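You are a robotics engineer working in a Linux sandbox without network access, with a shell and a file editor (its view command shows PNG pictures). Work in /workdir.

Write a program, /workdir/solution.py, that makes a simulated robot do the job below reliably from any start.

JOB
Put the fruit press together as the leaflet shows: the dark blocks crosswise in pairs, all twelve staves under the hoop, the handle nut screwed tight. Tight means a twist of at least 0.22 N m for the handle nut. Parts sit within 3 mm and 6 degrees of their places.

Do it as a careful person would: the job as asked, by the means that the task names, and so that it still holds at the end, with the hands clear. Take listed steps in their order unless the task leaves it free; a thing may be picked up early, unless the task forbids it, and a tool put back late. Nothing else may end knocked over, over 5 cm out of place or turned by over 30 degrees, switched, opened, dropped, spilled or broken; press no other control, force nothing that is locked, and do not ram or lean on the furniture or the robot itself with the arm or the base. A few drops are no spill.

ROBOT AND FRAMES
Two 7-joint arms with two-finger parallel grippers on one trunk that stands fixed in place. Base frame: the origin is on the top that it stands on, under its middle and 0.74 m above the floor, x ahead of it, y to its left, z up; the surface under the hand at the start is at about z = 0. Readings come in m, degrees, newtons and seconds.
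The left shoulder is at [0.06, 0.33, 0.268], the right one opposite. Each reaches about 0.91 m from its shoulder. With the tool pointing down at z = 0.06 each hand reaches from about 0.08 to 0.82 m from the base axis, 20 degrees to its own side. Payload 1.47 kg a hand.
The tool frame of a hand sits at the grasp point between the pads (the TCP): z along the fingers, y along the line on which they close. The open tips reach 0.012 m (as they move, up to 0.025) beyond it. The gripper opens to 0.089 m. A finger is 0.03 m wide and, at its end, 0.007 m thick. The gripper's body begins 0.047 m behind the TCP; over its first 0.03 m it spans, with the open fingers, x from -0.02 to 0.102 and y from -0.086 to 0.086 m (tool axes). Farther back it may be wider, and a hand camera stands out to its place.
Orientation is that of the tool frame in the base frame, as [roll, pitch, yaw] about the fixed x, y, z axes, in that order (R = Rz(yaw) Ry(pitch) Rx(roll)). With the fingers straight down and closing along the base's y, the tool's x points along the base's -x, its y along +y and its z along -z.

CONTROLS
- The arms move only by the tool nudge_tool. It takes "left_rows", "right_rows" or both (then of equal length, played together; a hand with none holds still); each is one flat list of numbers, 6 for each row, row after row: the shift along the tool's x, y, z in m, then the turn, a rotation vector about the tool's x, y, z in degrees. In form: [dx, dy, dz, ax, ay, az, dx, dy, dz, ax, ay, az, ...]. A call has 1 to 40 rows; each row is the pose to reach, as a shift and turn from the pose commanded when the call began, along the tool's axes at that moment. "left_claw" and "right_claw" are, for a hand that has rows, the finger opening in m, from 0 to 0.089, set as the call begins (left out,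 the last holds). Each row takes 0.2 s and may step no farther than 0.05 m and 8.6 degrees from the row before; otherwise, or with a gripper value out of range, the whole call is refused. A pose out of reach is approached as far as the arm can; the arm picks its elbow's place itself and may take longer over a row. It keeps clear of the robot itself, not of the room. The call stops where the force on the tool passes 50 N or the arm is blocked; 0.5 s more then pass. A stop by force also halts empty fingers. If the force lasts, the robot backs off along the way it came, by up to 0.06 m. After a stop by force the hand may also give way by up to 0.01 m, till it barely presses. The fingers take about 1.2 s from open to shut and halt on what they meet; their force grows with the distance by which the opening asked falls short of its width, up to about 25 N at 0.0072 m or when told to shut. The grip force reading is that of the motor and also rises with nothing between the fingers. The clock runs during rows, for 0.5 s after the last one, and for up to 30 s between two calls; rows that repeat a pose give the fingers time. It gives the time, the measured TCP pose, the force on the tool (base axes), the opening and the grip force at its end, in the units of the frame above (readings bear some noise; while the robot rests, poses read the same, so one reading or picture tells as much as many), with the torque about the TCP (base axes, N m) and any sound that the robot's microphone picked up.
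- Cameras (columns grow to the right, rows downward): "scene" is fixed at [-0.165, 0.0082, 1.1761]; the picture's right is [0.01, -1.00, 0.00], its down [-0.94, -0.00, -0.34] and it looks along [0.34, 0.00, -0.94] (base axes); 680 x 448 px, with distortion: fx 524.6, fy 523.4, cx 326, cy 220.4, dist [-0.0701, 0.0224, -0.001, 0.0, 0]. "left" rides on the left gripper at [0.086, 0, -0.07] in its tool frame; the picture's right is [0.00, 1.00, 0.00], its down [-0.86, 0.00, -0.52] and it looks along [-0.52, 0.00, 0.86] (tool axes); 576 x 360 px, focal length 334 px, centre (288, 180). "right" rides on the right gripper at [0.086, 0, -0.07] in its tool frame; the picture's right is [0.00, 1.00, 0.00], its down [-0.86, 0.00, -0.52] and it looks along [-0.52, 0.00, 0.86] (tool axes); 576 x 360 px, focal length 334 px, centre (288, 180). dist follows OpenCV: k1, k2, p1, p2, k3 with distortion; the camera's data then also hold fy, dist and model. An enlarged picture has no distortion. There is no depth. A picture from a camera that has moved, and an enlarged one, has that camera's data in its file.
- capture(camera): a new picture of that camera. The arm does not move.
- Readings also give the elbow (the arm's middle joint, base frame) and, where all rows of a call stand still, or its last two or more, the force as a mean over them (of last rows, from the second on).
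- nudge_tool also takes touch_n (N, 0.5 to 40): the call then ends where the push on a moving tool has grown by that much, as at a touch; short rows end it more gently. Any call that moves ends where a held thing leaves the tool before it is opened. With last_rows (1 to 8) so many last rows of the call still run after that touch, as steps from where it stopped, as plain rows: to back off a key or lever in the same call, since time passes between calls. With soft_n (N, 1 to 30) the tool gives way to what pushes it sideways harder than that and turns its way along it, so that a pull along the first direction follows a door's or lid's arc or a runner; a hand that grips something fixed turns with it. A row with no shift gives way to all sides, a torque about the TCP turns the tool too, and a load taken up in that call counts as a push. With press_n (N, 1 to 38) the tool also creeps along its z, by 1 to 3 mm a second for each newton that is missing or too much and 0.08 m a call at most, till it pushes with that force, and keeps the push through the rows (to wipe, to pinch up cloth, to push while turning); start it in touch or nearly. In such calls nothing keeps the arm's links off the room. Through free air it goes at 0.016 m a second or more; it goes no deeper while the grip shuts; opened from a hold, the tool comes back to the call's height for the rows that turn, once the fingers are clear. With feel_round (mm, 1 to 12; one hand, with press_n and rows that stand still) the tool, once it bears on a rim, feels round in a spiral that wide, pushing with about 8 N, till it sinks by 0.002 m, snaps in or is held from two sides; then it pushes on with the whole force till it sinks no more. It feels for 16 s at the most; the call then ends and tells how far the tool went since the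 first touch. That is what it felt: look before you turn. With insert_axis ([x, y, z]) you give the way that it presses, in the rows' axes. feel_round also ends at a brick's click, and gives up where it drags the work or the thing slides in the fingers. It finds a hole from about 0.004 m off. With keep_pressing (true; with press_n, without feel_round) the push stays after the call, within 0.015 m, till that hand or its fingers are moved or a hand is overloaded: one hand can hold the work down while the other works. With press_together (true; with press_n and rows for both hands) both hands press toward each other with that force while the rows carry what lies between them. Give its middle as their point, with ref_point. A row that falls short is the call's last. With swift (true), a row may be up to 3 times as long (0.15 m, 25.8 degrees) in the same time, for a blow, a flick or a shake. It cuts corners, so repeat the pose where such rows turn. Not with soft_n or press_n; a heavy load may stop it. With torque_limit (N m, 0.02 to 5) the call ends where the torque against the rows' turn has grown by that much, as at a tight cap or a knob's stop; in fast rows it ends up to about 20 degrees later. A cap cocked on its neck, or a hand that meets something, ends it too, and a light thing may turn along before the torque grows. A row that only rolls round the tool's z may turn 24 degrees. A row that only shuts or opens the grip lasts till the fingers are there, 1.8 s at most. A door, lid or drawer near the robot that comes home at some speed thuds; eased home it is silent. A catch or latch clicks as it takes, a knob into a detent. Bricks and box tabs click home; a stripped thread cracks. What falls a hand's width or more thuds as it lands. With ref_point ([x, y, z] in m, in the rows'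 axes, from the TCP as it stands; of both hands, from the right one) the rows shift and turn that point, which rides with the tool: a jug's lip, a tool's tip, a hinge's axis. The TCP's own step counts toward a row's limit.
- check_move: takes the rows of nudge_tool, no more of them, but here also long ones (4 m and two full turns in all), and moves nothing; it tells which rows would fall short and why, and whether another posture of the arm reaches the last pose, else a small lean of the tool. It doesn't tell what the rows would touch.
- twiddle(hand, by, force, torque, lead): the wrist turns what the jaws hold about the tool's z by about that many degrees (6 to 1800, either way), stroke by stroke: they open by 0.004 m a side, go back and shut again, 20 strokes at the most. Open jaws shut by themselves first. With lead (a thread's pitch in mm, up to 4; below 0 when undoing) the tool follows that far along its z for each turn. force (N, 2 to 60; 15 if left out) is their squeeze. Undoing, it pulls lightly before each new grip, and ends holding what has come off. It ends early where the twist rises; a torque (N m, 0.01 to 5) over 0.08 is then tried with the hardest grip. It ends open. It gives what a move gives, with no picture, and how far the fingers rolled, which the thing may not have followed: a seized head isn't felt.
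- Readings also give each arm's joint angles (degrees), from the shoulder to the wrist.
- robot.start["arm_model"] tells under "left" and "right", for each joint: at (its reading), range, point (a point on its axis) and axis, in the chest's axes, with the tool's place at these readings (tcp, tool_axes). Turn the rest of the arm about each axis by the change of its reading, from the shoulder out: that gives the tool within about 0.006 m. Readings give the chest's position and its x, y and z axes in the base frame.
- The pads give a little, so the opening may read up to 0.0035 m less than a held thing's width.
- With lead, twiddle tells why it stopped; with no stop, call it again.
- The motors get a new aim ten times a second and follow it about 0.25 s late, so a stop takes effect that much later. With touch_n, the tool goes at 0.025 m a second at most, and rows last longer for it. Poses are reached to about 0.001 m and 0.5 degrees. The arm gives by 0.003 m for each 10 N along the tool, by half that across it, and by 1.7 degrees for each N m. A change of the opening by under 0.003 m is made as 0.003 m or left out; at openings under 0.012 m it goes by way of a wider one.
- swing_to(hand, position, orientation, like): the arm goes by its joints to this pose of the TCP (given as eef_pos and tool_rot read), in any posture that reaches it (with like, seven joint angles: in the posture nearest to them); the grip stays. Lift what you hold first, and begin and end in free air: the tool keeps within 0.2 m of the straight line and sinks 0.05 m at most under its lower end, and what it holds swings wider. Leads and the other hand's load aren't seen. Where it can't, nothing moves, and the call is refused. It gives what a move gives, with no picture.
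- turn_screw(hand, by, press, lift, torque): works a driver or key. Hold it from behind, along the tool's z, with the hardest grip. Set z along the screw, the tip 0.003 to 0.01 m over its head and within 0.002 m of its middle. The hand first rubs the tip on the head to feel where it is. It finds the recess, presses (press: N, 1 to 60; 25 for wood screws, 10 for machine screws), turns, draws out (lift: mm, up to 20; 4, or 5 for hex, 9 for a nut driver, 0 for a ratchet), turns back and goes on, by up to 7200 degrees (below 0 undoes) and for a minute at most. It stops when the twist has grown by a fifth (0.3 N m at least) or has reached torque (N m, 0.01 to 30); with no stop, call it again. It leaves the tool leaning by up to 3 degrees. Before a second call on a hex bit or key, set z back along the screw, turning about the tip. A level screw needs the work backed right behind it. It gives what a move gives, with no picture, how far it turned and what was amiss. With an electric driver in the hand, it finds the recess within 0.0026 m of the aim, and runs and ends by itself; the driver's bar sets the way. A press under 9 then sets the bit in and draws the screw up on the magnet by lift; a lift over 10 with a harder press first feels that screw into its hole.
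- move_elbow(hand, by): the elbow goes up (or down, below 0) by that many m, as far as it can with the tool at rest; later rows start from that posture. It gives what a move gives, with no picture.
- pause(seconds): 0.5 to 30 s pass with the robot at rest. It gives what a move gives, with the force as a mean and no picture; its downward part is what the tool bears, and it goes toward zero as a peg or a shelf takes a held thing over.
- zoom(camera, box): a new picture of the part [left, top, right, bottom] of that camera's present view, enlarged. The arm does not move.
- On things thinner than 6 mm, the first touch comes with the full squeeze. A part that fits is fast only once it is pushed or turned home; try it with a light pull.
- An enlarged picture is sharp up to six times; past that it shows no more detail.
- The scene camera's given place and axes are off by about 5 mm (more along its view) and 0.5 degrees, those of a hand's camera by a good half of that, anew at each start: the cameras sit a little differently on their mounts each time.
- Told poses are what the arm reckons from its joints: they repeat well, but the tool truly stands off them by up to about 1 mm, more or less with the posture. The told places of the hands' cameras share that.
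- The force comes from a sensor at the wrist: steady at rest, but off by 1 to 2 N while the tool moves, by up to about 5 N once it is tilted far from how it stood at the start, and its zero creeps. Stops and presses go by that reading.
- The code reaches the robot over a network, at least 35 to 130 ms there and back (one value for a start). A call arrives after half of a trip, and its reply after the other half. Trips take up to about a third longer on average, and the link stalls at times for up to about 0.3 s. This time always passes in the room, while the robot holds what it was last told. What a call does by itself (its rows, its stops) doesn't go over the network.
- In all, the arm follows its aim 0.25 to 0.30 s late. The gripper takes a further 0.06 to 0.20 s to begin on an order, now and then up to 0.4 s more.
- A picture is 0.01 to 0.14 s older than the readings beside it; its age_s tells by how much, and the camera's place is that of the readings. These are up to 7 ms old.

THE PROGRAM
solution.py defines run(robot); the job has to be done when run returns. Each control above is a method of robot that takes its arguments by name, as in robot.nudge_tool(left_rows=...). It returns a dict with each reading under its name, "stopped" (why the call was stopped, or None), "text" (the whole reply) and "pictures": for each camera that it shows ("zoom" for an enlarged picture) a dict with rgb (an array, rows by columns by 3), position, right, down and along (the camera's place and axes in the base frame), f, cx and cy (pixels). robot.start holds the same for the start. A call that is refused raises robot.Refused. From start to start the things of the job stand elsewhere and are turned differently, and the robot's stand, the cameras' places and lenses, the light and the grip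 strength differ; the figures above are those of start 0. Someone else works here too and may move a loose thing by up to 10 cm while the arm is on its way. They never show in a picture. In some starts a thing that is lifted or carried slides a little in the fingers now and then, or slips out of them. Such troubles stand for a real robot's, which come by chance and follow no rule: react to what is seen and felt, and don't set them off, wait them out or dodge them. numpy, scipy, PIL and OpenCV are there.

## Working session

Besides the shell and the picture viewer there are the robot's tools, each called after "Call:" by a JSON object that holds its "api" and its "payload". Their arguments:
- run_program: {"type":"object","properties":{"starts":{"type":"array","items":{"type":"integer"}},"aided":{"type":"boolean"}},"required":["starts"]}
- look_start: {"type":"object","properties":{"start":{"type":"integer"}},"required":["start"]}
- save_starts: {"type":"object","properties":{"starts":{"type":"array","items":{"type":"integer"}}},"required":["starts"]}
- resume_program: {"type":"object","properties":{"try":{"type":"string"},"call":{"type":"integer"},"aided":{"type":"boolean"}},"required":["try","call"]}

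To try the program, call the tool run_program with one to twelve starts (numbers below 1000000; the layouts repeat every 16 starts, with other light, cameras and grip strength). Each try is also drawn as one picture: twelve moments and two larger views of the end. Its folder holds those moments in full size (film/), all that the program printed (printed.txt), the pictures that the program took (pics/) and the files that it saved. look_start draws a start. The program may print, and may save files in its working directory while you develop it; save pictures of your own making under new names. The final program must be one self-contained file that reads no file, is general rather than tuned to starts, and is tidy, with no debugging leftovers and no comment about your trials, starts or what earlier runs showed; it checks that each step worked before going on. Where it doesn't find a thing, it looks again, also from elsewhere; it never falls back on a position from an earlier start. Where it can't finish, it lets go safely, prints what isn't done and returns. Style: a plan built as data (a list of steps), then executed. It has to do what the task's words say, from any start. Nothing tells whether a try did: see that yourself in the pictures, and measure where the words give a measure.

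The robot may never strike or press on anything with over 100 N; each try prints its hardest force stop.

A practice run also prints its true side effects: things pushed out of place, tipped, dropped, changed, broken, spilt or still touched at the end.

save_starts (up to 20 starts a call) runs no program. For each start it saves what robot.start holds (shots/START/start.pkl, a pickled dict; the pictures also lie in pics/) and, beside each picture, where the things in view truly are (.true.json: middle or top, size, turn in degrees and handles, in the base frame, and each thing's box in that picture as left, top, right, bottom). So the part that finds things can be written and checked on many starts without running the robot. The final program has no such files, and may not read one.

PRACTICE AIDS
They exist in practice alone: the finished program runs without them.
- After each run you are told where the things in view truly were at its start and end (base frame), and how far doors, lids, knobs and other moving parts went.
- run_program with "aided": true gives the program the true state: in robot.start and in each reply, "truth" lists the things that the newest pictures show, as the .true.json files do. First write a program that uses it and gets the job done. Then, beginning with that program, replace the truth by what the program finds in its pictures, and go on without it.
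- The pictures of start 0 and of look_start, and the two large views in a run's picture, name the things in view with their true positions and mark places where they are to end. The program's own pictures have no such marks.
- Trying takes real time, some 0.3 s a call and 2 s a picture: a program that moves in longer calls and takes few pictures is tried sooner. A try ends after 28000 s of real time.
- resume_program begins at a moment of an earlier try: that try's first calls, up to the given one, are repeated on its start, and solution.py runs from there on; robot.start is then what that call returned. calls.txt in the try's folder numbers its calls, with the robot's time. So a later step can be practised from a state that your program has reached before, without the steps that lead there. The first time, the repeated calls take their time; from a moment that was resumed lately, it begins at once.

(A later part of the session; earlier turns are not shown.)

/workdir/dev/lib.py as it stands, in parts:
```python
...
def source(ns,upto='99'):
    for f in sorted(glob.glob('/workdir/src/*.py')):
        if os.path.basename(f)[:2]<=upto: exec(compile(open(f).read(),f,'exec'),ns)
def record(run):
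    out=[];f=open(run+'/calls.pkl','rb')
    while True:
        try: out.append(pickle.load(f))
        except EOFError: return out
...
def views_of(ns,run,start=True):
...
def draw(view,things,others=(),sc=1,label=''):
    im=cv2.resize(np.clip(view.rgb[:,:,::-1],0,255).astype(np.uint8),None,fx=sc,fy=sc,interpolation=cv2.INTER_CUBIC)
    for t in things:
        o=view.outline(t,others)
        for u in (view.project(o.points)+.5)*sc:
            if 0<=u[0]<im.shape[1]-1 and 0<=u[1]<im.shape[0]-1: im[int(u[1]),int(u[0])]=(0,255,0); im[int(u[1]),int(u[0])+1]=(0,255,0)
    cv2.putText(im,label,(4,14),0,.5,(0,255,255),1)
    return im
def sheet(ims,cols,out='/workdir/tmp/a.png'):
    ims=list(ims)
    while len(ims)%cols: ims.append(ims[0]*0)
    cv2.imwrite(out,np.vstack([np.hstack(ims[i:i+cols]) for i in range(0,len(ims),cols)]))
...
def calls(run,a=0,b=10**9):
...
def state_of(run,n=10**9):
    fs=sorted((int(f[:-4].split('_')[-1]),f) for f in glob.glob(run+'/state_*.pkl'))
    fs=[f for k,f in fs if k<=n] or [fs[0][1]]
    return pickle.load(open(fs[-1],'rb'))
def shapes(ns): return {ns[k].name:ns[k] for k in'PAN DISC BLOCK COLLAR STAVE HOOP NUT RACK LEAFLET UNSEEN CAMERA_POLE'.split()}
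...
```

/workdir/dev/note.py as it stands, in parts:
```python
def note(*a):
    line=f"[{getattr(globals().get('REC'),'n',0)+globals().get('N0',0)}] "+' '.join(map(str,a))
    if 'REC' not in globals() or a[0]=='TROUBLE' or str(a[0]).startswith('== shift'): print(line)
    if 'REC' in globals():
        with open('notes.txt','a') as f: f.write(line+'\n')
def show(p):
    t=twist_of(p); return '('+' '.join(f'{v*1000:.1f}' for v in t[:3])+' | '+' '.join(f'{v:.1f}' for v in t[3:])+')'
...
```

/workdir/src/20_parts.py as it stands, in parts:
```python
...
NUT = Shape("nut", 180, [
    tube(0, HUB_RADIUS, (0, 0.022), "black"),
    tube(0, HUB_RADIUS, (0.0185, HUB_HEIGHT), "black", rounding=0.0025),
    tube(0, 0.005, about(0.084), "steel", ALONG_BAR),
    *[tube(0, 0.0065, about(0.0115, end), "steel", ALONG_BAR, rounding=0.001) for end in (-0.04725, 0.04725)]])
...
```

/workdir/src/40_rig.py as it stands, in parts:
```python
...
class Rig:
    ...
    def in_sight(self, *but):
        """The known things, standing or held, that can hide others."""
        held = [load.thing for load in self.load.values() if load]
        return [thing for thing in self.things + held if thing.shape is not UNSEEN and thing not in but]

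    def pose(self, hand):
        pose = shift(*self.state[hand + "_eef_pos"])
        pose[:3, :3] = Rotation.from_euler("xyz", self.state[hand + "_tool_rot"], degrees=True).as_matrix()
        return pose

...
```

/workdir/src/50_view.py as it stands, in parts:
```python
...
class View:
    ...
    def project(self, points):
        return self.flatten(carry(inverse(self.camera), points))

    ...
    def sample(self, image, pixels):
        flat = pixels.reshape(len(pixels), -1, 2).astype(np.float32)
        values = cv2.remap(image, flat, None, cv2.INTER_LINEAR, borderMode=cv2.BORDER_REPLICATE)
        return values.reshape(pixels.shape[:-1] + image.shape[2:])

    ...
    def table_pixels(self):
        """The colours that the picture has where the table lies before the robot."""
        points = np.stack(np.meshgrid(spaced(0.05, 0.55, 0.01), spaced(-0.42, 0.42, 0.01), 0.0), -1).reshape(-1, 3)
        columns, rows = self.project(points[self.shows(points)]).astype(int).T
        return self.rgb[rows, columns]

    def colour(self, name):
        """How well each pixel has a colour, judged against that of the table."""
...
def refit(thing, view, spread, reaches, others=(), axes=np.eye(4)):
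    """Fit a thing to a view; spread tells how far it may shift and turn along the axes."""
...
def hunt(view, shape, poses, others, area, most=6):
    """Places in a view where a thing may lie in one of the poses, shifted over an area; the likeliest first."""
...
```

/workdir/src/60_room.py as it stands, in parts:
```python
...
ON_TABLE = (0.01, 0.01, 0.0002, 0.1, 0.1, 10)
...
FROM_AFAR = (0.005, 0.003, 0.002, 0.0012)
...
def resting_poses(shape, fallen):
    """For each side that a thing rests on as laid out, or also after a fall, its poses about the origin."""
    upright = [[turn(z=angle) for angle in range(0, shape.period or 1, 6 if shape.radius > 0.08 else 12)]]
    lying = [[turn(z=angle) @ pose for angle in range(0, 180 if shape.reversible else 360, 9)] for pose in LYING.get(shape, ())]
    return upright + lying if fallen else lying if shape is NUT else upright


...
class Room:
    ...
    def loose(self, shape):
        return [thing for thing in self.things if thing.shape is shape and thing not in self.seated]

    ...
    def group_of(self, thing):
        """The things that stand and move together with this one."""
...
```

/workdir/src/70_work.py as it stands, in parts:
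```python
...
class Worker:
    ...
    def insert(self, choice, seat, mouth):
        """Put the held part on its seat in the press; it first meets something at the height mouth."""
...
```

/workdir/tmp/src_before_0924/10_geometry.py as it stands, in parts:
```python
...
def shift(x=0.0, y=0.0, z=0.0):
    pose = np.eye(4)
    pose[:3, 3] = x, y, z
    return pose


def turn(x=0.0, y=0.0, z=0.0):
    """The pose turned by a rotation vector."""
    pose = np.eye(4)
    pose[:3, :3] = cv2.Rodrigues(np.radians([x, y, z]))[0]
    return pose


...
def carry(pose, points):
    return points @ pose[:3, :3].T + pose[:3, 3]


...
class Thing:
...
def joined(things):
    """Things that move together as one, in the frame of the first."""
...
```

```bash
cd /workdir; cat src/80_plan*; cat dev/lib.py dev/note.py dev/state.py dev/rec.py dev/p_r.py dev/resume.sh dev/full.sh dev/pics.py; ls runs
```

```text
# ---------------------------------------------------------------- the job

Step = namedtuple("Step", "text action arguments")


def build_plan():
    """The steps in the leaflet's order. Seats are poses in the pan's frame, whose x points along the spout."""
    def fit(text, shape, seats, mouth):
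        return [Step(text if len(seats) == 1 else f"{text} ({count} of {len(seats)})", Worker.fit, (shape, seats, mouth))
                for count in range(1, len(seats) + 1)]

    def pair(heading, height):
        return [turn(z=heading) @ shift(side * BLOCK_OFFSET, 0, height) for side in (-1, 1)]

    lower_pair = FLOOR + DISC_THICKNESS
    upper_pair = lower_pair + BLOCK_HEIGHT
    collar = upper_pair + BLOCK_HEIGHT
    slots = [turn(z=angle) @ shift(SLOT_RADIUS, 0, FLOOR) for angle in range(0, 360, 30)]
    stave_tops = FLOOR + STAVE_LENGTH
    return [
        Step("find the pan and the parts", Worker.take_stock, ()),
        *fit("put the oak disc on the spindle", DISC, [shift(z=FLOOR)], SPINDLE_TOP),
        *fit("lay a dark block on the disc", BLOCK, pair(0, lower_pair), lower_pair + 0.01),
        *fit("lay a dark block crosswise on the first pair", BLOCK, pair(90, upper_pair), upper_pair + 0.01),
        *fit("put the red collar on the spindle", COLLAR, [shift(z=collar)], SPINDLE_TOP),
        *fit("stand a stave in its slot", STAVE, slots, RIB_TOP + 0.0015),
        *fit("put the hoop over the staves", HOOP, [shift(z=stave_tops - HOOP_DEPTH)], stave_tops + 0.002),
        *fit("set the handle nut on the spindle", NUT, [shift(z=THREAD_START)], SPINDLE_TOP),
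        Step("screw the handle nut tight", Worker.tighten, (collar + COLLAR_HEIGHT,)),
        Step("take the hands clear", Worker.stand_clear, ())]


def run(robot):
    worker, plan = Worker(robot), build_plan()
    for index, step in enumerate(plan):
        note("STEP", index, step.text, checkpoint(worker, index))
        try:
            step.action(worker, *step.arguments)
        except Trouble as trouble:
            print(f"Could not {step.text}: {trouble}.")
            worker.give_up()
            print("Not done: " + "; ".join(left.text for left in plan[index:]) + ".")
            return
    print("The press is put together.")
"""offline helpers: load the sources, replay records"""
import pickle,glob,sys,time,os,json
import numpy as np, cv2
np.set_printoptions(precision=4,suppress=True,linewidth=200)
def source(ns,upto='99'):
    for f in sorted(glob.glob('/workdir/src/*.py')):
        if os.path.basename(f)[:2]<=upto: exec(compile(open(f).read(),f,'exec'),ns)
def record(run):
    out=[];f=open(run+'/calls.pkl','rb')
    while True:
        try: out.append(pickle.load(f))
        except EOFError: return out
def decode(rep):
    if isinstance(rep,dict) and rep.get('pictures'):
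        rep=dict(rep);rep['pictures']={c:{a:(cv2.imdecode(np.frombuffer(b,np.uint8),1) if a=='rgb' else b) for a,b in p.items()} for c,p in rep['pictures'].items()}
    return rep
class Stub:
    class Refused(Exception): pass
    def __init__(s,start): s.start=start
def views_of(ns,run,start=True):
    rec=record(run);rig=ns['Rig'](Stub(decode(rec[0][2])));vs=[]
    if start: vs=[ns['View'](rig,h,rig.robot.start['pictures'][h]) for h in('left','right')]
    for v in vs: v.n=0
    for n,(name,k,rep) in enumerate(rec[1:],1):
        if not isinstance(rep,dict): continue
        if 'left_eef_pos' in rep: rig.state=rep
        if name in('capture','zoom'):
            vs.append(ns['View'](rig,k['camera'],decode(rep)['pictures']['zoom' if name=='zoom' else k['camera']]));vs[-1].n=n
    return rig,vs
def truth(layout): return json.load(open(f'/workdir/shots/{layout%16}/pics/000_scene.true.json'))['things']
def draw(view,things,others=(),sc=1,label=''):
    im=cv2.resize(np.clip(view.rgb[:,:,::-1],0,255).astype(np.uint8),None,fx=sc,fy=sc,interpolation=cv2.INTER_CUBIC)
    for t in things:
        o=view.outline(t,others)
        for u in (view.project(o.points)+.5)*sc:
            if 0<=u[0]<im.shape[1]-1 and 0<=u[1]<im.shape[0]-1: im[int(u[1]),int(u[0])]=(0,255,0); im[int(u[1]),int(u[0])+1]=(0,255,0)
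    cv2.putText(im,label,(4,14),0,.5,(0,255,255),1)
    return im
def sheet(ims,cols,out='/workdir/tmp/a.png'):
    ims=list(ims)
    while len(ims)%cols: ims.append(ims[0]*0)
    cv2.imwrite(out,np.vstack([np.hstack(ims[i:i+cols]) for i in range(0,len(ims),cols)]))
class End(BaseException): pass
class Replay:
    """gives the recorded replies in their order"""
    class Refused(Exception): pass
    def __init__(s,run,upto=10**9):
        s.rec=record(run);s.start=decode(s.rec[0][2]);s.i=0;s.n=0;s.upto=upto
    def __getattr__(s,name):
        def call(**k):
            s.i+=1
            if s.i>=len(s.rec) or s.n>=s.upto or s.rec[s.i][0]!=name:
                print('replay ends at',s.n,'asked',name,'had',s.rec[s.i][0] if s.i<len(s.rec) else None); raise End
            if isinstance(s.rec[s.i][2],str): raise s.Refused(s.rec[s.i][2])
            s.n+=1; return decode(s.rec[s.i][2])
        return call
def calls(run,a=0,b=10**9):
    n=0
    for name,k,rep in record(run)[1:]:
        n+=isinstance(rep,dict)
        if not a<=n<=b: continue
        if isinstance(rep,str): print(n,name,'REFUSED',rep);continue
        h=k.get('hand') or k.get('camera') or ('left' if 'left_rows' in k else 'right')
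        o={a:b for a,b in k.items() if not a.endswith('rows') and a not in('position','orientation','like','hand','camera')}
        if h+'_eef_pos' in rep and name not in('capture','zoom'): print(n,name[:5],h[0],o or '',rep[h+'_eef_pos'],rep[h+'_tool_rot'],'F',rep[h+'_contact_force'],'w',rep[h+'_opening'],rep['clock'],rep['stopped'] or '')
        else: print(n,name,h[0])
class Fake:
    """kinematic stand-in"""
    class Refused(Exception): pass
    def __init__(s,ns,L):
        s.ns=ns;s.start=pickle.load(open(f'/workdir/shots/{L}/start.pkl','rb'));s.st=dict(s.start);s.n=0
    def swing_to(s,hand,position,orientation,like):
        s.st=dict(s.st);s.st[hand+'_eef_pos']=position;s.st[hand+'_tool_rot']=orientation;s.st[hand+'_joint angles']=like;s.n+=1;return s.st
    def nudge_tool(s,**k):
        from scipy.spatial.transform import Rotation as R
        s.st=dict(s.st);s.n+=1
        for h in('left','right'):
            if h+'_rows' in k:
                p0=s.rig.pose(h);q=s.rig.posture(h)[None]
                for row in np.reshape(k[h+'_rows'],(-1,6)):
                    p=p0@s.ns['pose_of'](row);q,ok=s.rig.arms[h].solve(p,q)
                s.st[h+'_eef_pos']=p[:3,3].tolist();s.st[h+'_tool_rot']=R.from_matrix(p[:3,:3]).as_euler('xyz',degrees=True).tolist();s.st[h+'_joint angles']=q[0].tolist()
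                if h+'_claw' in k: s.st[h+'_opening']=k[h+'_claw']
        return s.st
def fake_room(ns,L):
    f=Fake(ns,L);rig=ns['Rig'](f);f.rig=rig;room=ns['Room'](rig);d=pickle.load(open(f'/workdir/tmp/room{L}.pkl','rb'))
    sh={ns[k].name:ns[k] for k in'PAN DISC BLOCK COLLAR STAVE HOOP NUT RACK LEAFLET UNSEEN CAMERA_POLE'.split()}
    rig.things[:]=[ns['Thing'](sh[n],p) for n,p in d['things']];rig.side_wall=d['side'];rig.far_wall=d['far']
    room.pan=[t for t in rig.things if t.shape is ns['PAN']][0];room.find_parking()
    return rig,room
def state_of(run,n=10**9):
    fs=sorted((int(f[:-4].split('_')[-1]),f) for f in glob.glob(run+'/state_*.pkl'))
    fs=[f for k,f in fs if k<=n] or [fs[0][1]]
    return pickle.load(open(fs[-1],'rb'))
def shapes(ns): return {ns[k].name:ns[k] for k in'PAN DISC BLOCK COLLAR STAVE HOOP NUT RACK LEAFLET UNSEEN CAMERA_POLE'.split()}
def true_pose(ns,t,tool=None):
    """pose of an upright truth thing"""
    return ns['shift'](*t['centre'])@ns['turn'](z=t['yaw'])@ns['shift'](z=-t['size'][2]/2)
def held_views(ns,run):
    """(n, view, shape name, nominal in-hand pose by truth at the grip, truth entry, things)"""
    rec=record(run);rig=ns['Rig'](Stub(decode(rec[0][2])));d=state_of(run);rig.camera_error=d['err'];rig.table_colour=d['tc']
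    n=0;held={};sh=shapes(ns);last=None
    for name,k,rep in rec[1:]:
        if not isinstance(rep,dict): continue
        n+=1
        if 'left_eef_pos' in rep: rig.state=rep
        for h in('left','right'):
            if h+'_claw' in k:
                held.pop(h,None)
                if k[h+'_claw']==0 and last:
                    tool=rig.pose(h);c=[t for t in last if t['name'] in('oak stave','dark press block')]
                    t=min(c,key=lambda t:np.linalg.norm(tool[:3,3]-t['centre']),default=None)
                    if t and np.linalg.norm(tool[:3,3]-t['centre'])<.06 and min(abs(rig.opening(h)-.01),abs(rig.opening(h)-.074))<.002:
                        p=true_pose(ns,t)
                        if t['name']!='oak stave' and t['size'][0]>t['size'][1]: p=p@ns['turn'](z=90)
                        held[h]=(t['name'],np.linalg.inv(tool)@p)
        if name in('capture','zoom'):
            last=rep.get('truth');h=k['camera']
            if h in held and last:
                v=ns['View'](rig,h,decode(rep)['pictures']['zoom' if name=='zoom' else h]);v.n=n
                t=min([t for t in last if t['name']==held[h][0]],key=lambda t:np.linalg.norm(v.tool[:3,3]-t['centre']),default=None)
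                if t and np.linalg.norm(v.tool[:3,3]-t['centre'])<.08:
                    things=[ns['Thing'](sh[a],p) for a,p,s in state_of(run,n)['things'] if s is not None or a=='pan']
                    yield n,v,held[h][0].split()[-1],held[h][1],t,things
def note(*a):
    line=f"[{getattr(globals().get('REC'),'n',0)+globals().get('N0',0)}] "+' '.join(map(str,a))
    if 'REC' not in globals() or a[0]=='TROUBLE' or str(a[0]).startswith('== shift'): print(line)
    if 'REC' in globals():
        with open('notes.txt','a') as f: f.write(line+'\n')
def show(p):
    t=twist_of(p); return '('+' '.join(f'{v*1000:.1f}' for v in t[:3])+' | '+' '.join(f'{v:.1f}' for v in t[3:])+')'
def off(thing,pose=None):
    tr=getattr(globals().get('REC'),'truth',None)
    if not tr: return ''
    pose=thing.pose if pose is None else pose;m=carry(pose,thing.shape.middle)
    key={'collar':'plate','disc':'disc','nut':'nut','hoop':'hoop','block':'block','stave':'oak stave','pan':'pan','rack':'rack'}[thing.shape.name]
    c=[t for t in tr if key in t['name'] and 'centre' in t]
    if not c: return 'T?'
    t=min(c,key=lambda t:np.linalg.norm(m-t['centre']));d=pose[:3,:3].T@(m-t['centre'])*1000
    return 'T[%.1f %.1f %.1f tilt %s/%.0f]'%(*d,t.get('tilt'),min(tilt_of(pose),180-tilt_of(pose)))
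import pickle as _pk
_SH={s.name:s for s in (PAN,DISC,BLOCK,COLLAR,STAVE,HOOP,NUT,RACK,LEAFLET,UNSEEN,CAMERA_POLE)}
def save_state(w,step):
    rig,room=w.rig,w.room
    st={k:v for k,v in rig.robot.start.items() if k in('arm_model','chest position')} if not hasattr(rig,'_st') else rig._st
    d=dict(step=step,st=st,things=[(t.shape.name,t.pose,room.seated.get(t)) for t in rig.things],err=rig.camera_error,tc=rig.table_colour,side=rig.side_wall,far=rig.far_wall,at=room.at_work,park={h:tuple(r) for h,r in room.parking.items()})
    _pk.dump(d,open(f'state_{step:02d}_{REC.n+globals().get("N0",0)}.pkl','wb'))
def checkpoint(w,step):
    if step: save_state(w,step)
    return round(w.rig.state['clock'])
def load_state(robot,d):
    robot.start=dict(robot.start,**d['st']);robot.start['pictures']={h:dict(rgb=np.zeros((360,576,3)),f=334.,cx=288.,cy=180.) for h in HANDS}
    w=_Worker(robot);rig=w.rig;room=w.room;rig._st=d['st'];rig.things[:]=[]
    for n,p,s in d['things']:
        rig.things.append(Thing(_SH[n],p))
        if s is not None: room.seated[rig.things[-1]]=s
    room.pan=[t for t in rig.things if t.shape is PAN][0];rig.camera_error=d['err'];rig.table_colour=d['tc'];rig.side_wall=d['side'];rig.far_wall=d['far'];room.at_work=d['at']
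    room.parking={h:Route(*r) for h,r in d['park'].items()}
    for t in room.seated:
        if t.shape is NUT: w.choice=Choice(0,room.at_work,t,GRIPS[NUT][0],t.pose,t.pose)
    return w
_Worker=Worker


# ---- development only: record every call
import pickle as _pk, time as _time, traceback as _tb
class _Rec:
    def __init__(s, r):
        s._r = r; s.start = r.start; s.Refused = r.Refused; s.n = 0; s.truth = None; s.f = open('calls.pkl', 'wb'); s._dump('start', {}, r.start)
    def _dump(s, name, k, rep):
        if isinstance(rep, dict):
            rep = dict(rep)
            if rep.get('pictures'):
                rep['pictures'] = {c: {a: (cv2.imencode('.png', b)[1].tobytes() if a == 'rgb' else b) for a, b in p.items()} for c, p in rep['pictures'].items()}
        _pk.dump((name, k, rep), s.f); s.f.flush()
    def __getattr__(s, name):
        def call(**k):
            try: rep = getattr(s._r, name)(**k)
            except s._r.Refused as e:
                s._dump(name, k, str(e)); raise
            s.n += 1; s._dump(name, k, rep); s.truth = rep.get('truth'); return rep
        return call
_run = run
def run(robot):
    global REC
    np.set_printoptions(precision=4, suppress=True, linewidth=200)
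    REC = _Rec(robot); t = _time.time(); c = _time.process_time()
    try: _run(REC)
    except Exception: print(_tb.format_exc()[-1500:])
    print('calls', REC.n, 'real', round(_time.time() - t), 'cpu', round(_time.process_time() - c))
def run(robot):
    w=load_state(robot,STATE);plan=build_plan()
    for k in range(STATE['step'],globals().get('UPTO',len(plan))):
        note('STEP',k,plan[k].text,checkpoint(w,k));plan[k].action(w,*plan[k].arguments)
#!/bin/bash
# usage: resume.sh state.pkl files...
cd /workdir; st=$1; shift
python3 - "$st" > tmp/st.py <<'P'
import sys,base64
print("import pickle as _pk,base64 as _b\nSTATE=_pk.loads(_b.b64decode(%r))\nN0=%s"%(base64.b64encode(open(sys.argv[1],'rb').read()),sys.argv[1][:-4].split('_')[-1]))
P
cat "$@" tmp/st.py > solution.py; python3 -m py_compile solution.py
#!/bin/bash
cd /workdir; dev/mk.sh src/[1-8]* dev/note.py dev/state.py dev/rec.py
"""usage: pics.py run cols n1 n2 ... : montage of the pictures of those calls"""
import sys;sys.path.insert(0,'/workdir/dev')
from lib import *
run=sys.argv[1];cols=int(sys.argv[2]);want=list(map(int,sys.argv[3:]));ims={};n=0
for name,k,rep in record(run)[1:]:
    if not isinstance(rep,dict): continue
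    n+=1
    if n in want and name in('capture','zoom'):
        im=decode(rep)['pictures']['zoom' if name=='zoom' else k['camera']]['rgb'][:,:,::-1].copy();im=cv2.resize(im,(576,360));cv2.putText(im,str(n),(4,16),0,.55,(0,255,255),1);ims[n]=im
sheet([ims[n] for n in want if n in ims],cols)
002_start1
003_start12
004_start12
005_start1
006_start1
008_start16
008_start20
008_start26
008_start28
009_start17
009_start18
009_start19
009_start21
009_start22
009_start23
009_start24
009_start25
009_start27
009_start29
009_start30
009_start31
010_start33
010_start39
011_start33
011_start39
012_start33
012_start39
013_start33
014_start39
015_start39
016_start39
017_start39
018_start39
019_start39
020_start39
021_start40
021_start41
021_start43
021_start44
022_start41
022_start44
```

```bash
cd /workdir; export OMP_NUM_THREADS=1 OPENBLAS_NUM_THREADS=1; python3 -c "
import sys;sys.path.insert(0,'dev')
from lib import *
calls('runs/022_start44',505,560)"; grep -n "^\[5[0-9][0-9]\]" runs/022_start44/notes.txt | cut -c1-220; python3 dev/pics.py runs/022_start44 3 513 516 519 522 525 529 532 540 543
```

```text
505 nudge l  [0.2163, -0.1055, 0.0426] [-178.3, -45.3, 179.1] F [-0.3, -0.4, -3.6] w 0.03 834.3 
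506 nudge l  [0.217, -0.1063, 0.0428] [-178.3, -45.3, 179.1] F [-0.3, -0.1, -3.4] w 0.03 835.3 
507 nudge l {'touch_n': 5} [0.2152, -0.1052, 0.0287] [-178.3, -45.2, 179.7] F [-0.2, -0.4, -3.7] w 0.03 837.1 stopped in row 6 (left hand): the force on the tool changed by as much as was asked; the commanded pose now lies on the row's line, as far along as the tool got
508 nudge l {'left_claw': 0.044} [0.2153, -0.1054, 0.0286] [-178.3, -45.2, 179.7] F [0.2, -0.7, -1.5] w 0.0435 838.5 
509 nudge l  [0.2316, -0.1052, 0.0309] [-178.3, -45.2, 179.7] F [0.0, -0.6, -1.2] w 0.0435 841.0 
510 nudge l  [0.2601, -0.1042, 0.0586] [-178.3, -45.2, 179.7] F [-0.2, -0.5, -0.9] w 0.0435 842.8 
511 nudge l  [0.2599, -0.1048, 0.1945] [-178.3, -45.2, 179.6] F [-0.1, -0.3, -1.0] w 0.0435 844.8 
512 swing l  [0.1968, -0.1066, 0.1268] [179.9, 0.2, -90.1] F [-0.4, -0.7, -0.7] w 0.0435 848.7 
513 zoom l
514 nudge l  [0.1963, -0.1058, 0.1907] [179.9, -0.1, -90.2] F [-0.5, -0.8, -1.0] w 0.0435 850.2 
515 swing l  [0.1967, -0.0686, 0.2154] [179.8, -31.2, -89.9] F [-0.3, -0.8, -0.5] w 0.0435 852.4 
516 capture l
517 swing l  [0.2231, -0.0805, 0.3462] [-179.9, -31.0, -135.1] F [-0.1, -0.8, -1.1] w 0.0435 855.1 
518 capture l
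519 swing l  [0.2342, -0.1442, 0.3439] [180.0, -16.0, -44.9] F [-0.3, -1.0, -0.5] w 0.0435 858.9 
520 capture l
521 swing l  [0.197, -0.0689, 0.2957] [-179.9, -30.9, -89.9] F [-0.4, -0.9, -0.5] w 0.0435 862.0 
522 capture l
523 swing l  [0.1683, -0.0781, 0.2956] [180.0, -16.0, 135.0] F [-0.4, -0.1, -1.1] w 0.0435 866.0 
524 capture l
525 zoom l
526 swing l  [0.1681, -0.0774, 0.4156] [180.0, -15.9, 135.1] F [-0.6, -0.5, -1.2] w 0.0435 870.0 
527 swing l  [0.1905, -0.1098, 0.2461] [180.0, 0.1, -90.0] F [-0.3, -0.7, -0.8] w 0.0435 873.4 
528 swing l  [0.1904, -0.11, 0.126] [179.9, 0.1, -90.1] F [-0.3, -0.5, -1.0] w 0.0435 874.6 
529 zoom l
530 nudge l  [0.1909, -0.1108, 0.0822] [-180.0, -0.1, -90.6] F [-0.2, -0.3, -0.9] w 0.0435 875.9 
531 nudge l {'touch_n': 8} [0.191, -0.1105, 0.036] [-179.7, -0.4, -90.1] F [-0.1, -0.3, -0.9] w 0.0435 878.6 
532 capture l
533 nudge l {'left_claw': 0.0} [0.1911, -0.1106, 0.0361] [-179.6, -0.4, -90.1] F [-0.1, -0.1, -0.6] w 0.0312 880.4 
534 nudge l  [0.1915, -0.1109, 0.0621] [-179.9, -0.1, -90.6] F [1.3, -2.1, 1.2] w 0.0288 882.7 
535 nudge l  [0.1916, -0.1102, 0.1555] [180.0, 0.1, -90.6] F [-0.6, -0.6, -3.5] w 0.0288 885.1 
536 swing l  [0.1916, -0.11, 0.2158] [180.0, 0.1, -90.6] F [-0.2, -0.6, -3.5] w 0.0288 886.2 
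537 swing l  [0.3099, 0.0802, 0.2478] [-179.9, 0.0, -179.5] F [-0.2, -0.8, -3.4] w 0.0288 889.3 
538 swing l  [0.309, 0.0798, 0.1906] [179.9, -0.1, -179.5] F [-7.0, 2.7, 4.3] w 0.0291 890.2 
539 nudge l  [0.3452, 0.0861, 0.1981] [-177.7, 0.7, 179.7] F [-8.4, -24.7, 10.6] w 0.0288 891.4 
540 capture l
541 swing l  [0.336, 0.1058, 0.2108] [-178.4, -29.1, -138.3] F [-0.2, -0.5, -0.7] w 0.0 894.7 stopped (left hand): the held thing left the tool; the commanded pose is now the measured one
542 swing l  [0.3369, 0.1063, 0.346] [-179.7, -31.1, -135.1] F [-0.1, -0.5, -0.6] w 0.0 896.2 
543 capture l
544 swing l  [0.2839, 0.106, 0.3453] [-179.9, -31.2, -45.1] F [-0.5, -0.7, -0.5] w 0.0 901.2 
545 capture l
546 swing l  [0.2838, 0.1063, 0.2956] [-179.9, -31.2, -45.1] F [-0.4, -1.1, -0.3] w 0.0 904.1 
547 capture l
548 swing l  [0.2832, 0.0532, 0.2954] [-180.0, -30.9, 44.9] F [-0.7, -0.2, -1.4] w 0.0 909.5 
549 capture l
550 nudge l {'left_claw': 0.042} [0.283, 0.0531, 0.2953] [-179.9, -30.9, 44.8] F [-0.6, -0.6, -1.1] w 0.0417 912.7 
551 swing l  [0.2832, 0.0531, 0.3562] [179.9, -30.8, 44.8] F [-0.5, -0.7, -0.8] w 0.0417 913.9 
552 swing l  [0.3296, 0.175, 0.2655] [-179.9, -1.2, 89.9] F [-0.4, -0.6, -0.6] w 0.0417 915.3 
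553 swing l  [0.33, 0.1747, 0.2056] [-179.8, -1.1, 89.9] F [-0.3, -0.6, -1.0] w 0.0417 916.3 
554 capture l
555 swing l  [0.3298, 0.1748, 0.2658] [-179.9, -1.1, 90.0] F [-0.4, -0.4, -1.1] w 0.0417 918.4 
556 swing l  [0.356, 0.1261, 0.4057] [180.0, -31.1, -135.0] F [-0.5, -0.6, -0.5] w 0.0417 923.7 
557 swing l  [0.3563, 0.1262, 0.3454] [179.9, -31.2, -134.9] F [-0.3, -0.8, -0.5] w 0.0417 924.7 
558 capture l
559 swing l  [0.3029, 0.1257, 0.3455] [-179.9, -31.1, -45.0] F [-0.8, -0.8, -0.4] w 0.0417 928.1 
560 capture l
197:[502] in hand (0.3 -0.3 -2.8 | -0.9 4.9 -0.1) [0.55 0.7  0.93] T?
198:[507] lower (1.4 -0.6 -2.0 | -0.1 0.1 0.2) [-0.2 -0.4 -3.7]
199:[511] == nut left 0.41 0
200:[513] examine nut (-0.2 -0.9 -0.1 | -0.0 0.0 -0.6) [0.45 0.86 1.  ]
201:[513] TROUBLE the nut is not where it was
202:[525] seek nut (191.0 -110.1 -0.0 | -0.0 -0.0 -0.6) [('(190.5 -110.2 -0.0 | -0.0 -0.0 -0.2)', array([0.76, 0.88, 1.  ]), 'T?')]
203:[525] == nut left 0.94 0
204:[529] examine nut (0.6 -0.5 -0.2 | -0.2 -0.0 -0.3) [0.79 0.94 1.  ]
205:[532] examine nut (0.4 -0.0 -0.4 | -0.1 -0.1 0.3) [0.87 1.   0.81]
206:[540] in hand (-0.3 -0.2 -3.1 | 0.1 -0.1 0.0) [0.42 0.79 0.59] T?
207:[540] pan (0.1 0.5 0.0 | -0.0 -0.0 -0.1) [0.23 0.18 0.05]
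208:[549] TROUBLE could not find the pan again
209:[566] TROUBLE could not find the nut again
210:[582] TROUBLE could not find the nut again
211:[598] TROUBLE could not find the nut again
```

View /workdir/tmp/a.png

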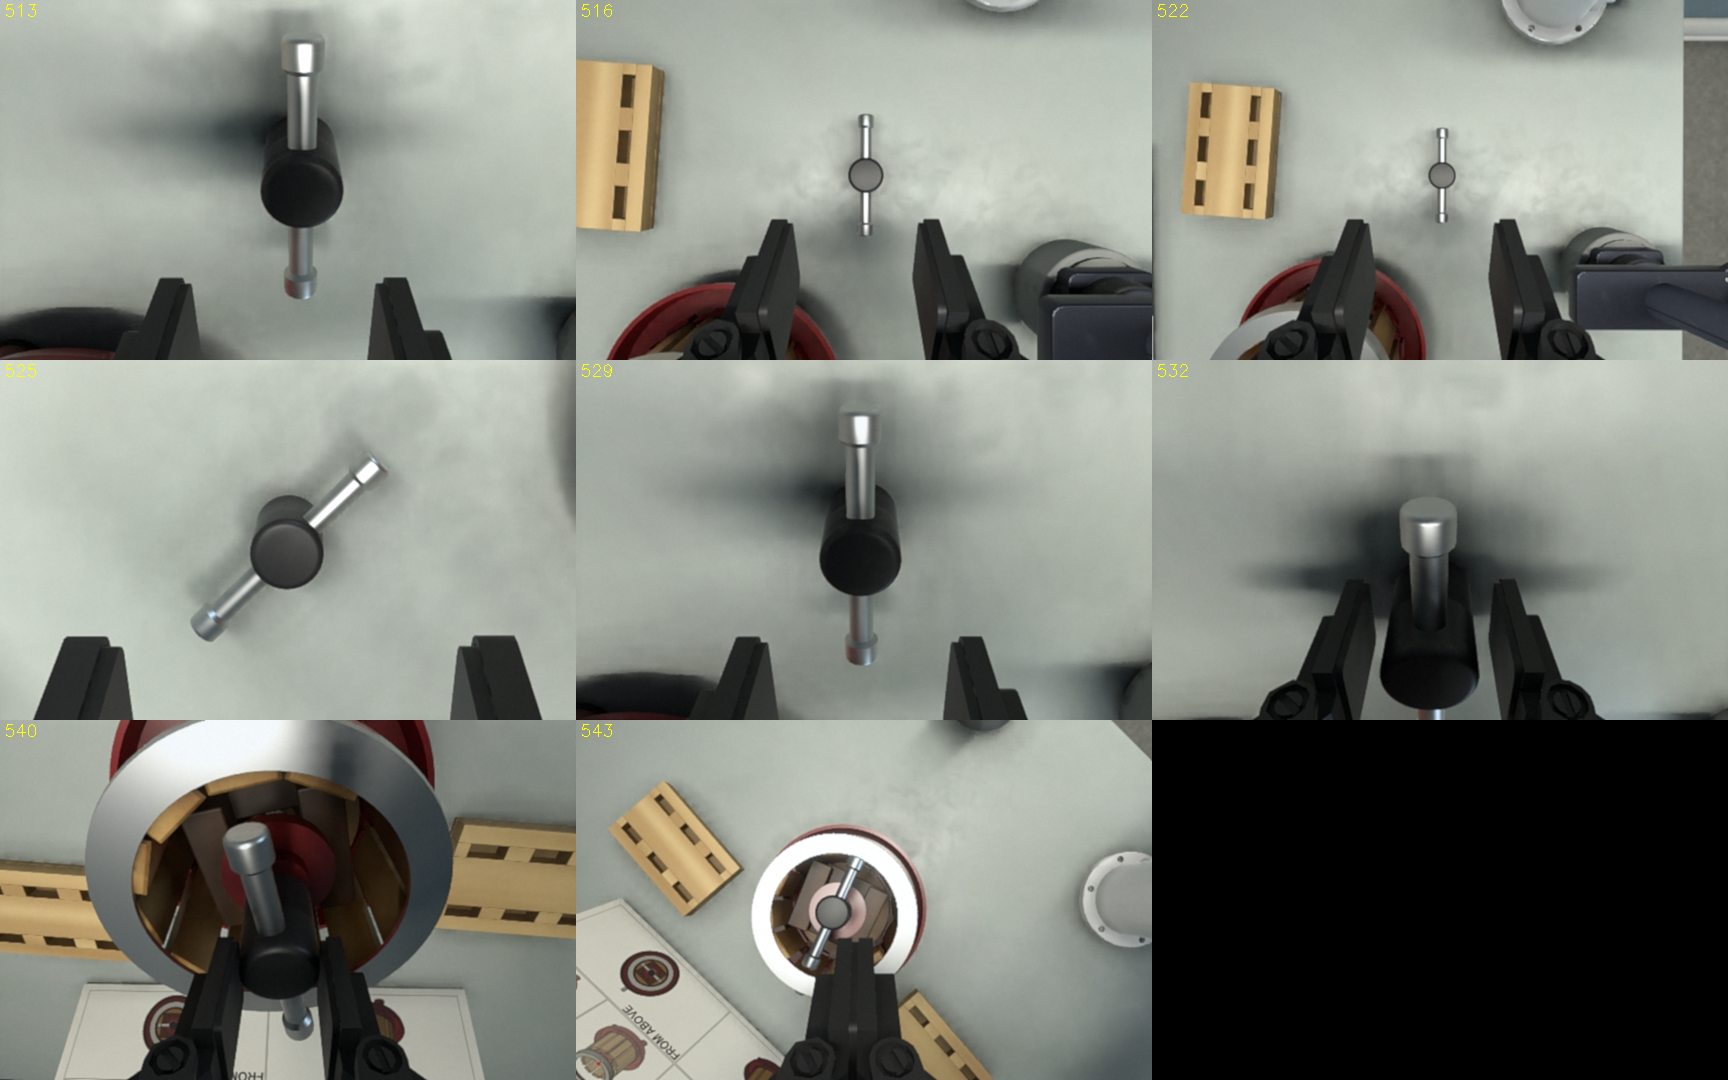

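```bash
cd /workdir; export OMP_NUM_THREADS=1 OPENBLAS_NUM_THREADS=1; cat >> dev/lib.py <<'E'
def scene_at(ns,run,n):
    """rig, room and the views of a run, with the things as the last checkpoint before call n had them"""
    rig,vs=views_of(ns,run,False);d=state_of(run,n);sh=shapes(ns);room=ns['Room'](rig);rig.things[:]=[]
    for a,p,s in d['things']:
        rig.things.append(ns['Thing'](sh[a],p))
        if s is not None: room.seated[rig.things[-1]]=s
    room.pan=[t for t in rig.things if t.shape is ns['PAN']][0];rig.camera_error=d['err'];rig.table_colour=d['tc'];rig.side_wall=d['side'];rig.far_wall=d['far']
    return rig,room,{v.n:v for v in vs}
E
cat > dev/t_seek.py <<'E'
import sys;sys.path.insert(0,'/workdir/dev')
from lib import *
ns=globals();source(ns);exec(open('/workdir/dev/note.py').read())
rig,room,V=scene_at(ns,'runs/022_start44',516)
nut=room.loose(NUT)[0];ims=[]
true=shift(.1907,-.1103)@turn(z=-.3)
for n in (513,516,518,520,522,524):
    v=V[n];others=rig.in_sight(nut)
    m=refit(Thing(NUT,true),v,ON_TABLE,FROM_AFAR,others)
    hs=hunt(v,NUT,resting_poses(NUT,True)[0],others,true[:2,3]+[[-.25],[.25]])
    print(n,np.round(m[1:],2),[show(h) for h in hs], v.sample(v.colour('black'),v.project(carry(true,NUT.cores['black']))[:,None]).mean())
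    ims.append(draw(v,[Thing(NUT,m.pose)],others))
sheet(ims,3)
E
python3 dev/t_seek.py
```

```text
513 [0.76 0.93 1.  ] ['(192.3 -109.1 0.0 | 0.0 0.0 0.0)', '(204.3 -141.1 0.0 | 0.0 0.0 12.0)'] 0.93734217
516 [0.83 0.04 1.  ] ['(56.7 -12.5 0.0 | 0.0 0.0 168.0)'] 0.04125353
518 [0.87 0.17 1.  ] [] 0.2029489
520 [0.78 0.58 1.  ] ['(192.7 -112.3 0.0 | 0.0 0.0 0.0)'] 0.60116225
522 [0.91 0.01 1.  ] [] 0.0077612624
524 [0.8  0.94 1.  ] ['(192.7 -112.3 0.0 | 0.0 0.0 0.0)'] 0.9407028
```

```bash
cd /workdir; export OMP_NUM_THREADS=1 OPENBLAS_NUM_THREADS=1; cat >> dev/t_seek.py <<'E'
print(rig.table_colour)
for n in (513,516,518,520,522,524):
    v=V[n];p=v.project(carry(true,np.array([[0,0,.044],[0.0,0.05,0]+np.array([.04,0,0])]))).astype(int)
    print(n,[v.rgb[y-2:y+3,x-2:x+3].mean((0,1)).round() for x,y in p], np.median(v.table_pixels(),axis=0))
E
python3 dev/t_seek.py | tail -7; grep -h "TROUBLE" runs/02[0-2]*/notes.txt runs/0[12]*/printed.txt 2>/dev/null | cut -c1-100 | sed 's/^\[[0-9]*\] //' | sort | uniq -c | sort -rn | head -30
```

```text
{'left': array([157., 154., 141.], dtype=float32), 'right': array([136., 135., 125.], dtype=float32)}
513 [array([20., 21., 22.], dtype=float32), array([163., 170., 162.], dtype=float32)] [156. 164. 155.]
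516 [array([122., 122., 118.], dtype=float32), array([137., 143., 135.], dtype=float32)] [174. 179. 167.]
518 [array([111., 110., 106.], dtype=float32), array([146., 152., 144.], dtype=float32)] [153. 158. 149.]
520 [array([95., 95., 92.], dtype=float32), array([177., 184., 174.], dtype=float32)] [166. 171. 159.]
522 [array([128., 127., 123.], dtype=float32), array([149., 155., 147.], dtype=float32)] [169. 174. 162.]
524 [array([55., 56., 55.], dtype=float32), array([153., 158., 150.], dtype=float32)] [157. 163. 153.]
     16 TROUBLE could not find the nut again
      8 TROUBLE no hand can get at the block
      7 TROUBLE the nut is not where it was
      7 TROUBLE could not find the pan again
      5 TROUBLE no hand can get at the stave
      3 TROUBLE the disc does not go down to its seat
      2 TROUBLE the stave is not where it was
      2 TROUBLE the disc is not where it was
      2 TROUBLE the block is not where it was
      1 TROUBLE the stave is off its seat
      1 TROUBLE the stave does not go down to its seat
```

```bash
cd /workdir; grep -c "" runs/*/calls.txt | awk -F: '$2>150' ; grep -h "left the tool" runs/*/calls.txt | cut -c1-200 | head; head -c 1500 runs/022_start41/calls.txt; grep -h "in hand" runs/02[12]*/notes.txt runs/02[01]*/printed.txt 2>/dev/null| awk '{gsub(/[()]/,""); if ($6<-2.5||$6>2.5||$4>2.5||$4<-2.5||$9>3||$9<-3) print}' | head -30
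```

```text
runs/012_start33/calls.txt:269
runs/012_start39/calls.txt:495
runs/013_start33/calls.txt:282
runs/014_start39/calls.txt:530
runs/015_start39/calls.txt:497
runs/016_start39/calls.txt:517
runs/017_start39/calls.txt:565
runs/018_start39/calls.txt:685
runs/019_start39/calls.txt:726
runs/020_start39/calls.txt:669
runs/021_start40/calls.txt:943
runs/021_start43/calls.txt:843
runs/021_start44/calls.txt:528
runs/022_start41/calls.txt:665
runs/022_start44/calls.txt:680
1 3.3 s swing_to
2 3.4 s capture
3 4.8 s swing_to
4 4.9 s capture
5 6.2 s swing_to
6 6.2 s capture
7 8.1 s swing_to
8 8.1 s capture
9 11.3 s swing_to
10 11.4 s capture
11 12.6 s swing_to
12 12.7 s capture
13 22.5 s swing_to
14 25.2 s swing_to
15 25.3 s capture
16 28.6 s swing_to
17 28.7 s capture
18 35.5 s swing_to
19 35.6 s capture
20 39.0 s swing_to
21 39.0 s capture
22 43.4 s swing_to
23 43.4 s capture
24 49.3 s swing_to
25 50.5 s swing_to
26 53.4 s swing_to
27 55.2 s swing_to
28 55.2 s capture
29 59.6 s swing_to
30 59.7 s capture
31 67.0 s swing_to
32 67.0 s capture
33 70.7 s swing_to
34 70.7 s capture
35 75.0 s swing_to
36 75.1 s capture
37 104.8 s nudge_tool
38 108.1 s swing_to
39 108.2 s zoom
40 109.5 s nudge_tool
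41 112.2 s nudge_tool
42 112.3 s capture
43 113.9 s nudge_tool
44 115.5 s nudge_tool
45 117.0 s nudge_tool
46 118.2 s swing_to
47 119.6 s swing_to
48 120.5 s swing_to
49 120.6 s capture
50 122.8 s nudge_tool
51 123.8 s nudge_tool
52 124.8 s nudge_tool
53 125.9 s nudge_tool
54 126.9 s nudge_tool
55 133.4 s nudge_tool
56 134.8 s nudge_tool
57 136.6 s nudge_tool
58 136.6 s capture
59 139.0 s swing_to
60 139.0 s zoom
61 142.0 s nudge_tool
62 143.1 s swing_to
63 146.3 s swing_to
64 147.3 s swing_to
65 147.3 s zoom
66 148.8 s nudge_tool
67 151.3 s nudge_tool
68 151.4 s capture
69 153.0 s nudge_tool
70 154.6 s nudge_tool
71 156.1 s nudge_tool
72 158.4 s swing_to
73 158.4 s capture
74 160.7 s nudge_tool
75 161.7 s nudge_tool
76 162.6 s nudge_tool
77 167.0 s nudge_too[323] in hand -0.1 -0.4 -2.7 | -0.3 -0.2 -0.1 [0.92 0.89 0.61] T[0.8 -0.1 -0.6 tilt 0/1]
[453] in hand -0.2 -0.3 -3.0 | -0.3 0.0 -0.1 [0.91 0.92 0.61] T[0.3 1.1 -1.4 tilt 0/0]
[504] in hand -1.2 0.4 1.2 | -1.2 3.4 -0.4 [0.93 0.99 0.5 ] T?
[520] in hand -2.7 0.7 1.6 | 0.1 3.8 0.3 [0.76 1.   0.51] T?
[142] in hand 0.5 -0.1 -5.8 | -0.0 1.0 0.1 [0.9  0.98 0.94] T[0.6 0.3 -6.1 tilt 1/1]
[252] in hand -0.1 -0.2 -2.9 | -0.2 0.0 -0.0 [0.95 0.89 0.61] T[0.3 1.2 -1.7 tilt 1/1]
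[274] in hand -0.7 0.0 -2.6 | -0.1 -0.0 -0.2 [0.94 0.95 0.59] T[-0.5 0.1 -1.3 tilt 1/0]
[298] in hand -0.3 -0.3 -2.6 | -0.4 0.1 -0.0 [0.91 0.89 0.57] T[0.4 0.8 -1.6 tilt 0/1]
[502] in hand 0.3 -0.3 -2.8 | -0.9 4.9 -0.1 [0.55 0.7  0.93] T?
[540] in hand -0.3 -0.2 -3.1 | 0.1 -0.1 0.0 [0.42 0.79 0.59] T?
[707] in hand -0.2 -2.3 -2.8 | -1.8 -0.4 -0.0 [0.96 0.9  0.5 ] T[-0.5 -0.6 -1.2 tilt 1/2]
[807] in hand -3.0 0.2 -0.5 | -0.4 6.0 -0.1 [0.73 1.   0.51] T?
```

```bash
cd /workdir; export OMP_NUM_THREADS=1 OPENBLAS_NUM_THREADS=1; cat > dev/events.py <<'E'
"""slips and odd forces in the records of runs"""
import sys;sys.path.insert(0,'/workdir/dev')
from lib import *
for run in sys.argv[1:]:
    if not os.path.exists(run+'/calls.pkl'): continue
    n=0;grips=0;since={}
    for name,k,rep in record(run)[1:]:
        if not isinstance(rep,dict): continue
        n+=1
        for h in('left','right'):
            if k.get(h+'_claw',1)==0: grips+=1;since[h]=(n,rep['clock'],rep[h+'_opening'])
            elif h+'_claw' in k: since.pop(h,None)
            elif h in since and h+'_opening' in rep:
                if 'left the tool' in (rep.get('stopped') or '') or rep[h+'_opening']<since[h][2]-.002:
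                    print(run,n,name,'grip',grips,'calls after grip',n-since[h][0],'t',round(rep['clock']-since[h][1],1),'w',since[h][2],rep[h+'_opening'],rep[h+'_eef_pos'],(rep['stopped'] or '')[:50]);since.pop(h)
    print(run,'grips',grips)
E
python3 dev/events.py runs/01[2-9]* runs/02*
```

```text
runs/012_start33 grips 9
runs/012_start39 grips 19
runs/013_start33 grips 0
runs/014_start39 grips 1
runs/015_start39 grips 0
runs/016_start39 grips 1
runs/017_start39 grips 3
runs/018_start39 grips 14
runs/019_start39 grips 0
runs/020_start39 grips 14
runs/021_start40 227 nudge_tool grip 4 calls after grip 34 t 44.8 w 0.0288 0.0267 [0.3589, 0.079, 0.1975] 
runs/021_start40 grips 41
runs/021_start41 grips 4
runs/021_start43 grips 39
runs/021_start44 grips 17
runs/022_start41 grips 37
runs/022_start44 534 nudge_tool grip 22 calls after grip 1 t 2.3 w 0.0312 0.0288 [0.1915, -0.1109, 0.0621] 
runs/022_start44 grips 22
```

```bash
cd /workdir; export OMP_NUM_THREADS=1 OPENBLAS_NUM_THREADS=1; cat > dev/t_seek2.py <<'E'
import sys;sys.path.insert(0,'/workdir/dev')
from lib import *
ns=globals();source(ns);exec(open('/workdir/dev/note.py').read())
rig,room,V=scene_at(ns,'runs/022_start44',543)
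group=room.group_of(room.pan);whole=joined(group);ims=[];print(show(whole.pose),whole.shape.radius)
whole.shape.cores={}
for n in (543,545,547,549,558):
    v=V[n];others=rig.in_sight(*group);t=time.time()
    hs=hunt(v,whole.shape,resting_poses(whole.shape,True)[0],others,whole.pose[:2,3]+[[-.12],[.12]]);t1=time.time()-t
    ms=[refit(Thing(whole.shape,h),v,ON_TABLE,FROM_AFAR,others) for h in hs]
    print(n,round(t1,1),round(time.time()-t,1),[(show(m.pose),np.round(m[1:],2)) for m in ms[:3]])
    ims.append(draw(v,[Thing(whole.shape,ms[0].pose)],others))
sheet(ims,3)
E
python3 dev/t_seek2.py
```

```text
(310.0 79.8 0.0 | 0.0 0.0 0.3) 0.11413259832317849
543 28.4 28.7 [('(338.8 73.5 -0.0 | 0.0 0.0 17.9)', array([0.54, 1.  , 0.85]))]
545 29.8 30.0 [('(338.9 72.8 -0.2 | 0.0 -0.0 -170.0)', array([0.58, 1.  , 0.92]))]
547 30.3 30.6 [('(339.0 73.0 -0.2 | -0.0 -0.0 17.1)', array([0.54, 1.  , 0.91]))]
549 30.7 31.0 [('(356.3 66.2 -0.0 | 0.0 0.0 -136.9)', array([0.28, 1.  , 0.93]))]
558 31.2 31.4 [('(339.1 73.2 -0.1 | -0.0 -0.0 18.0)', array([0.63, 1.  , 0.98]))]
```

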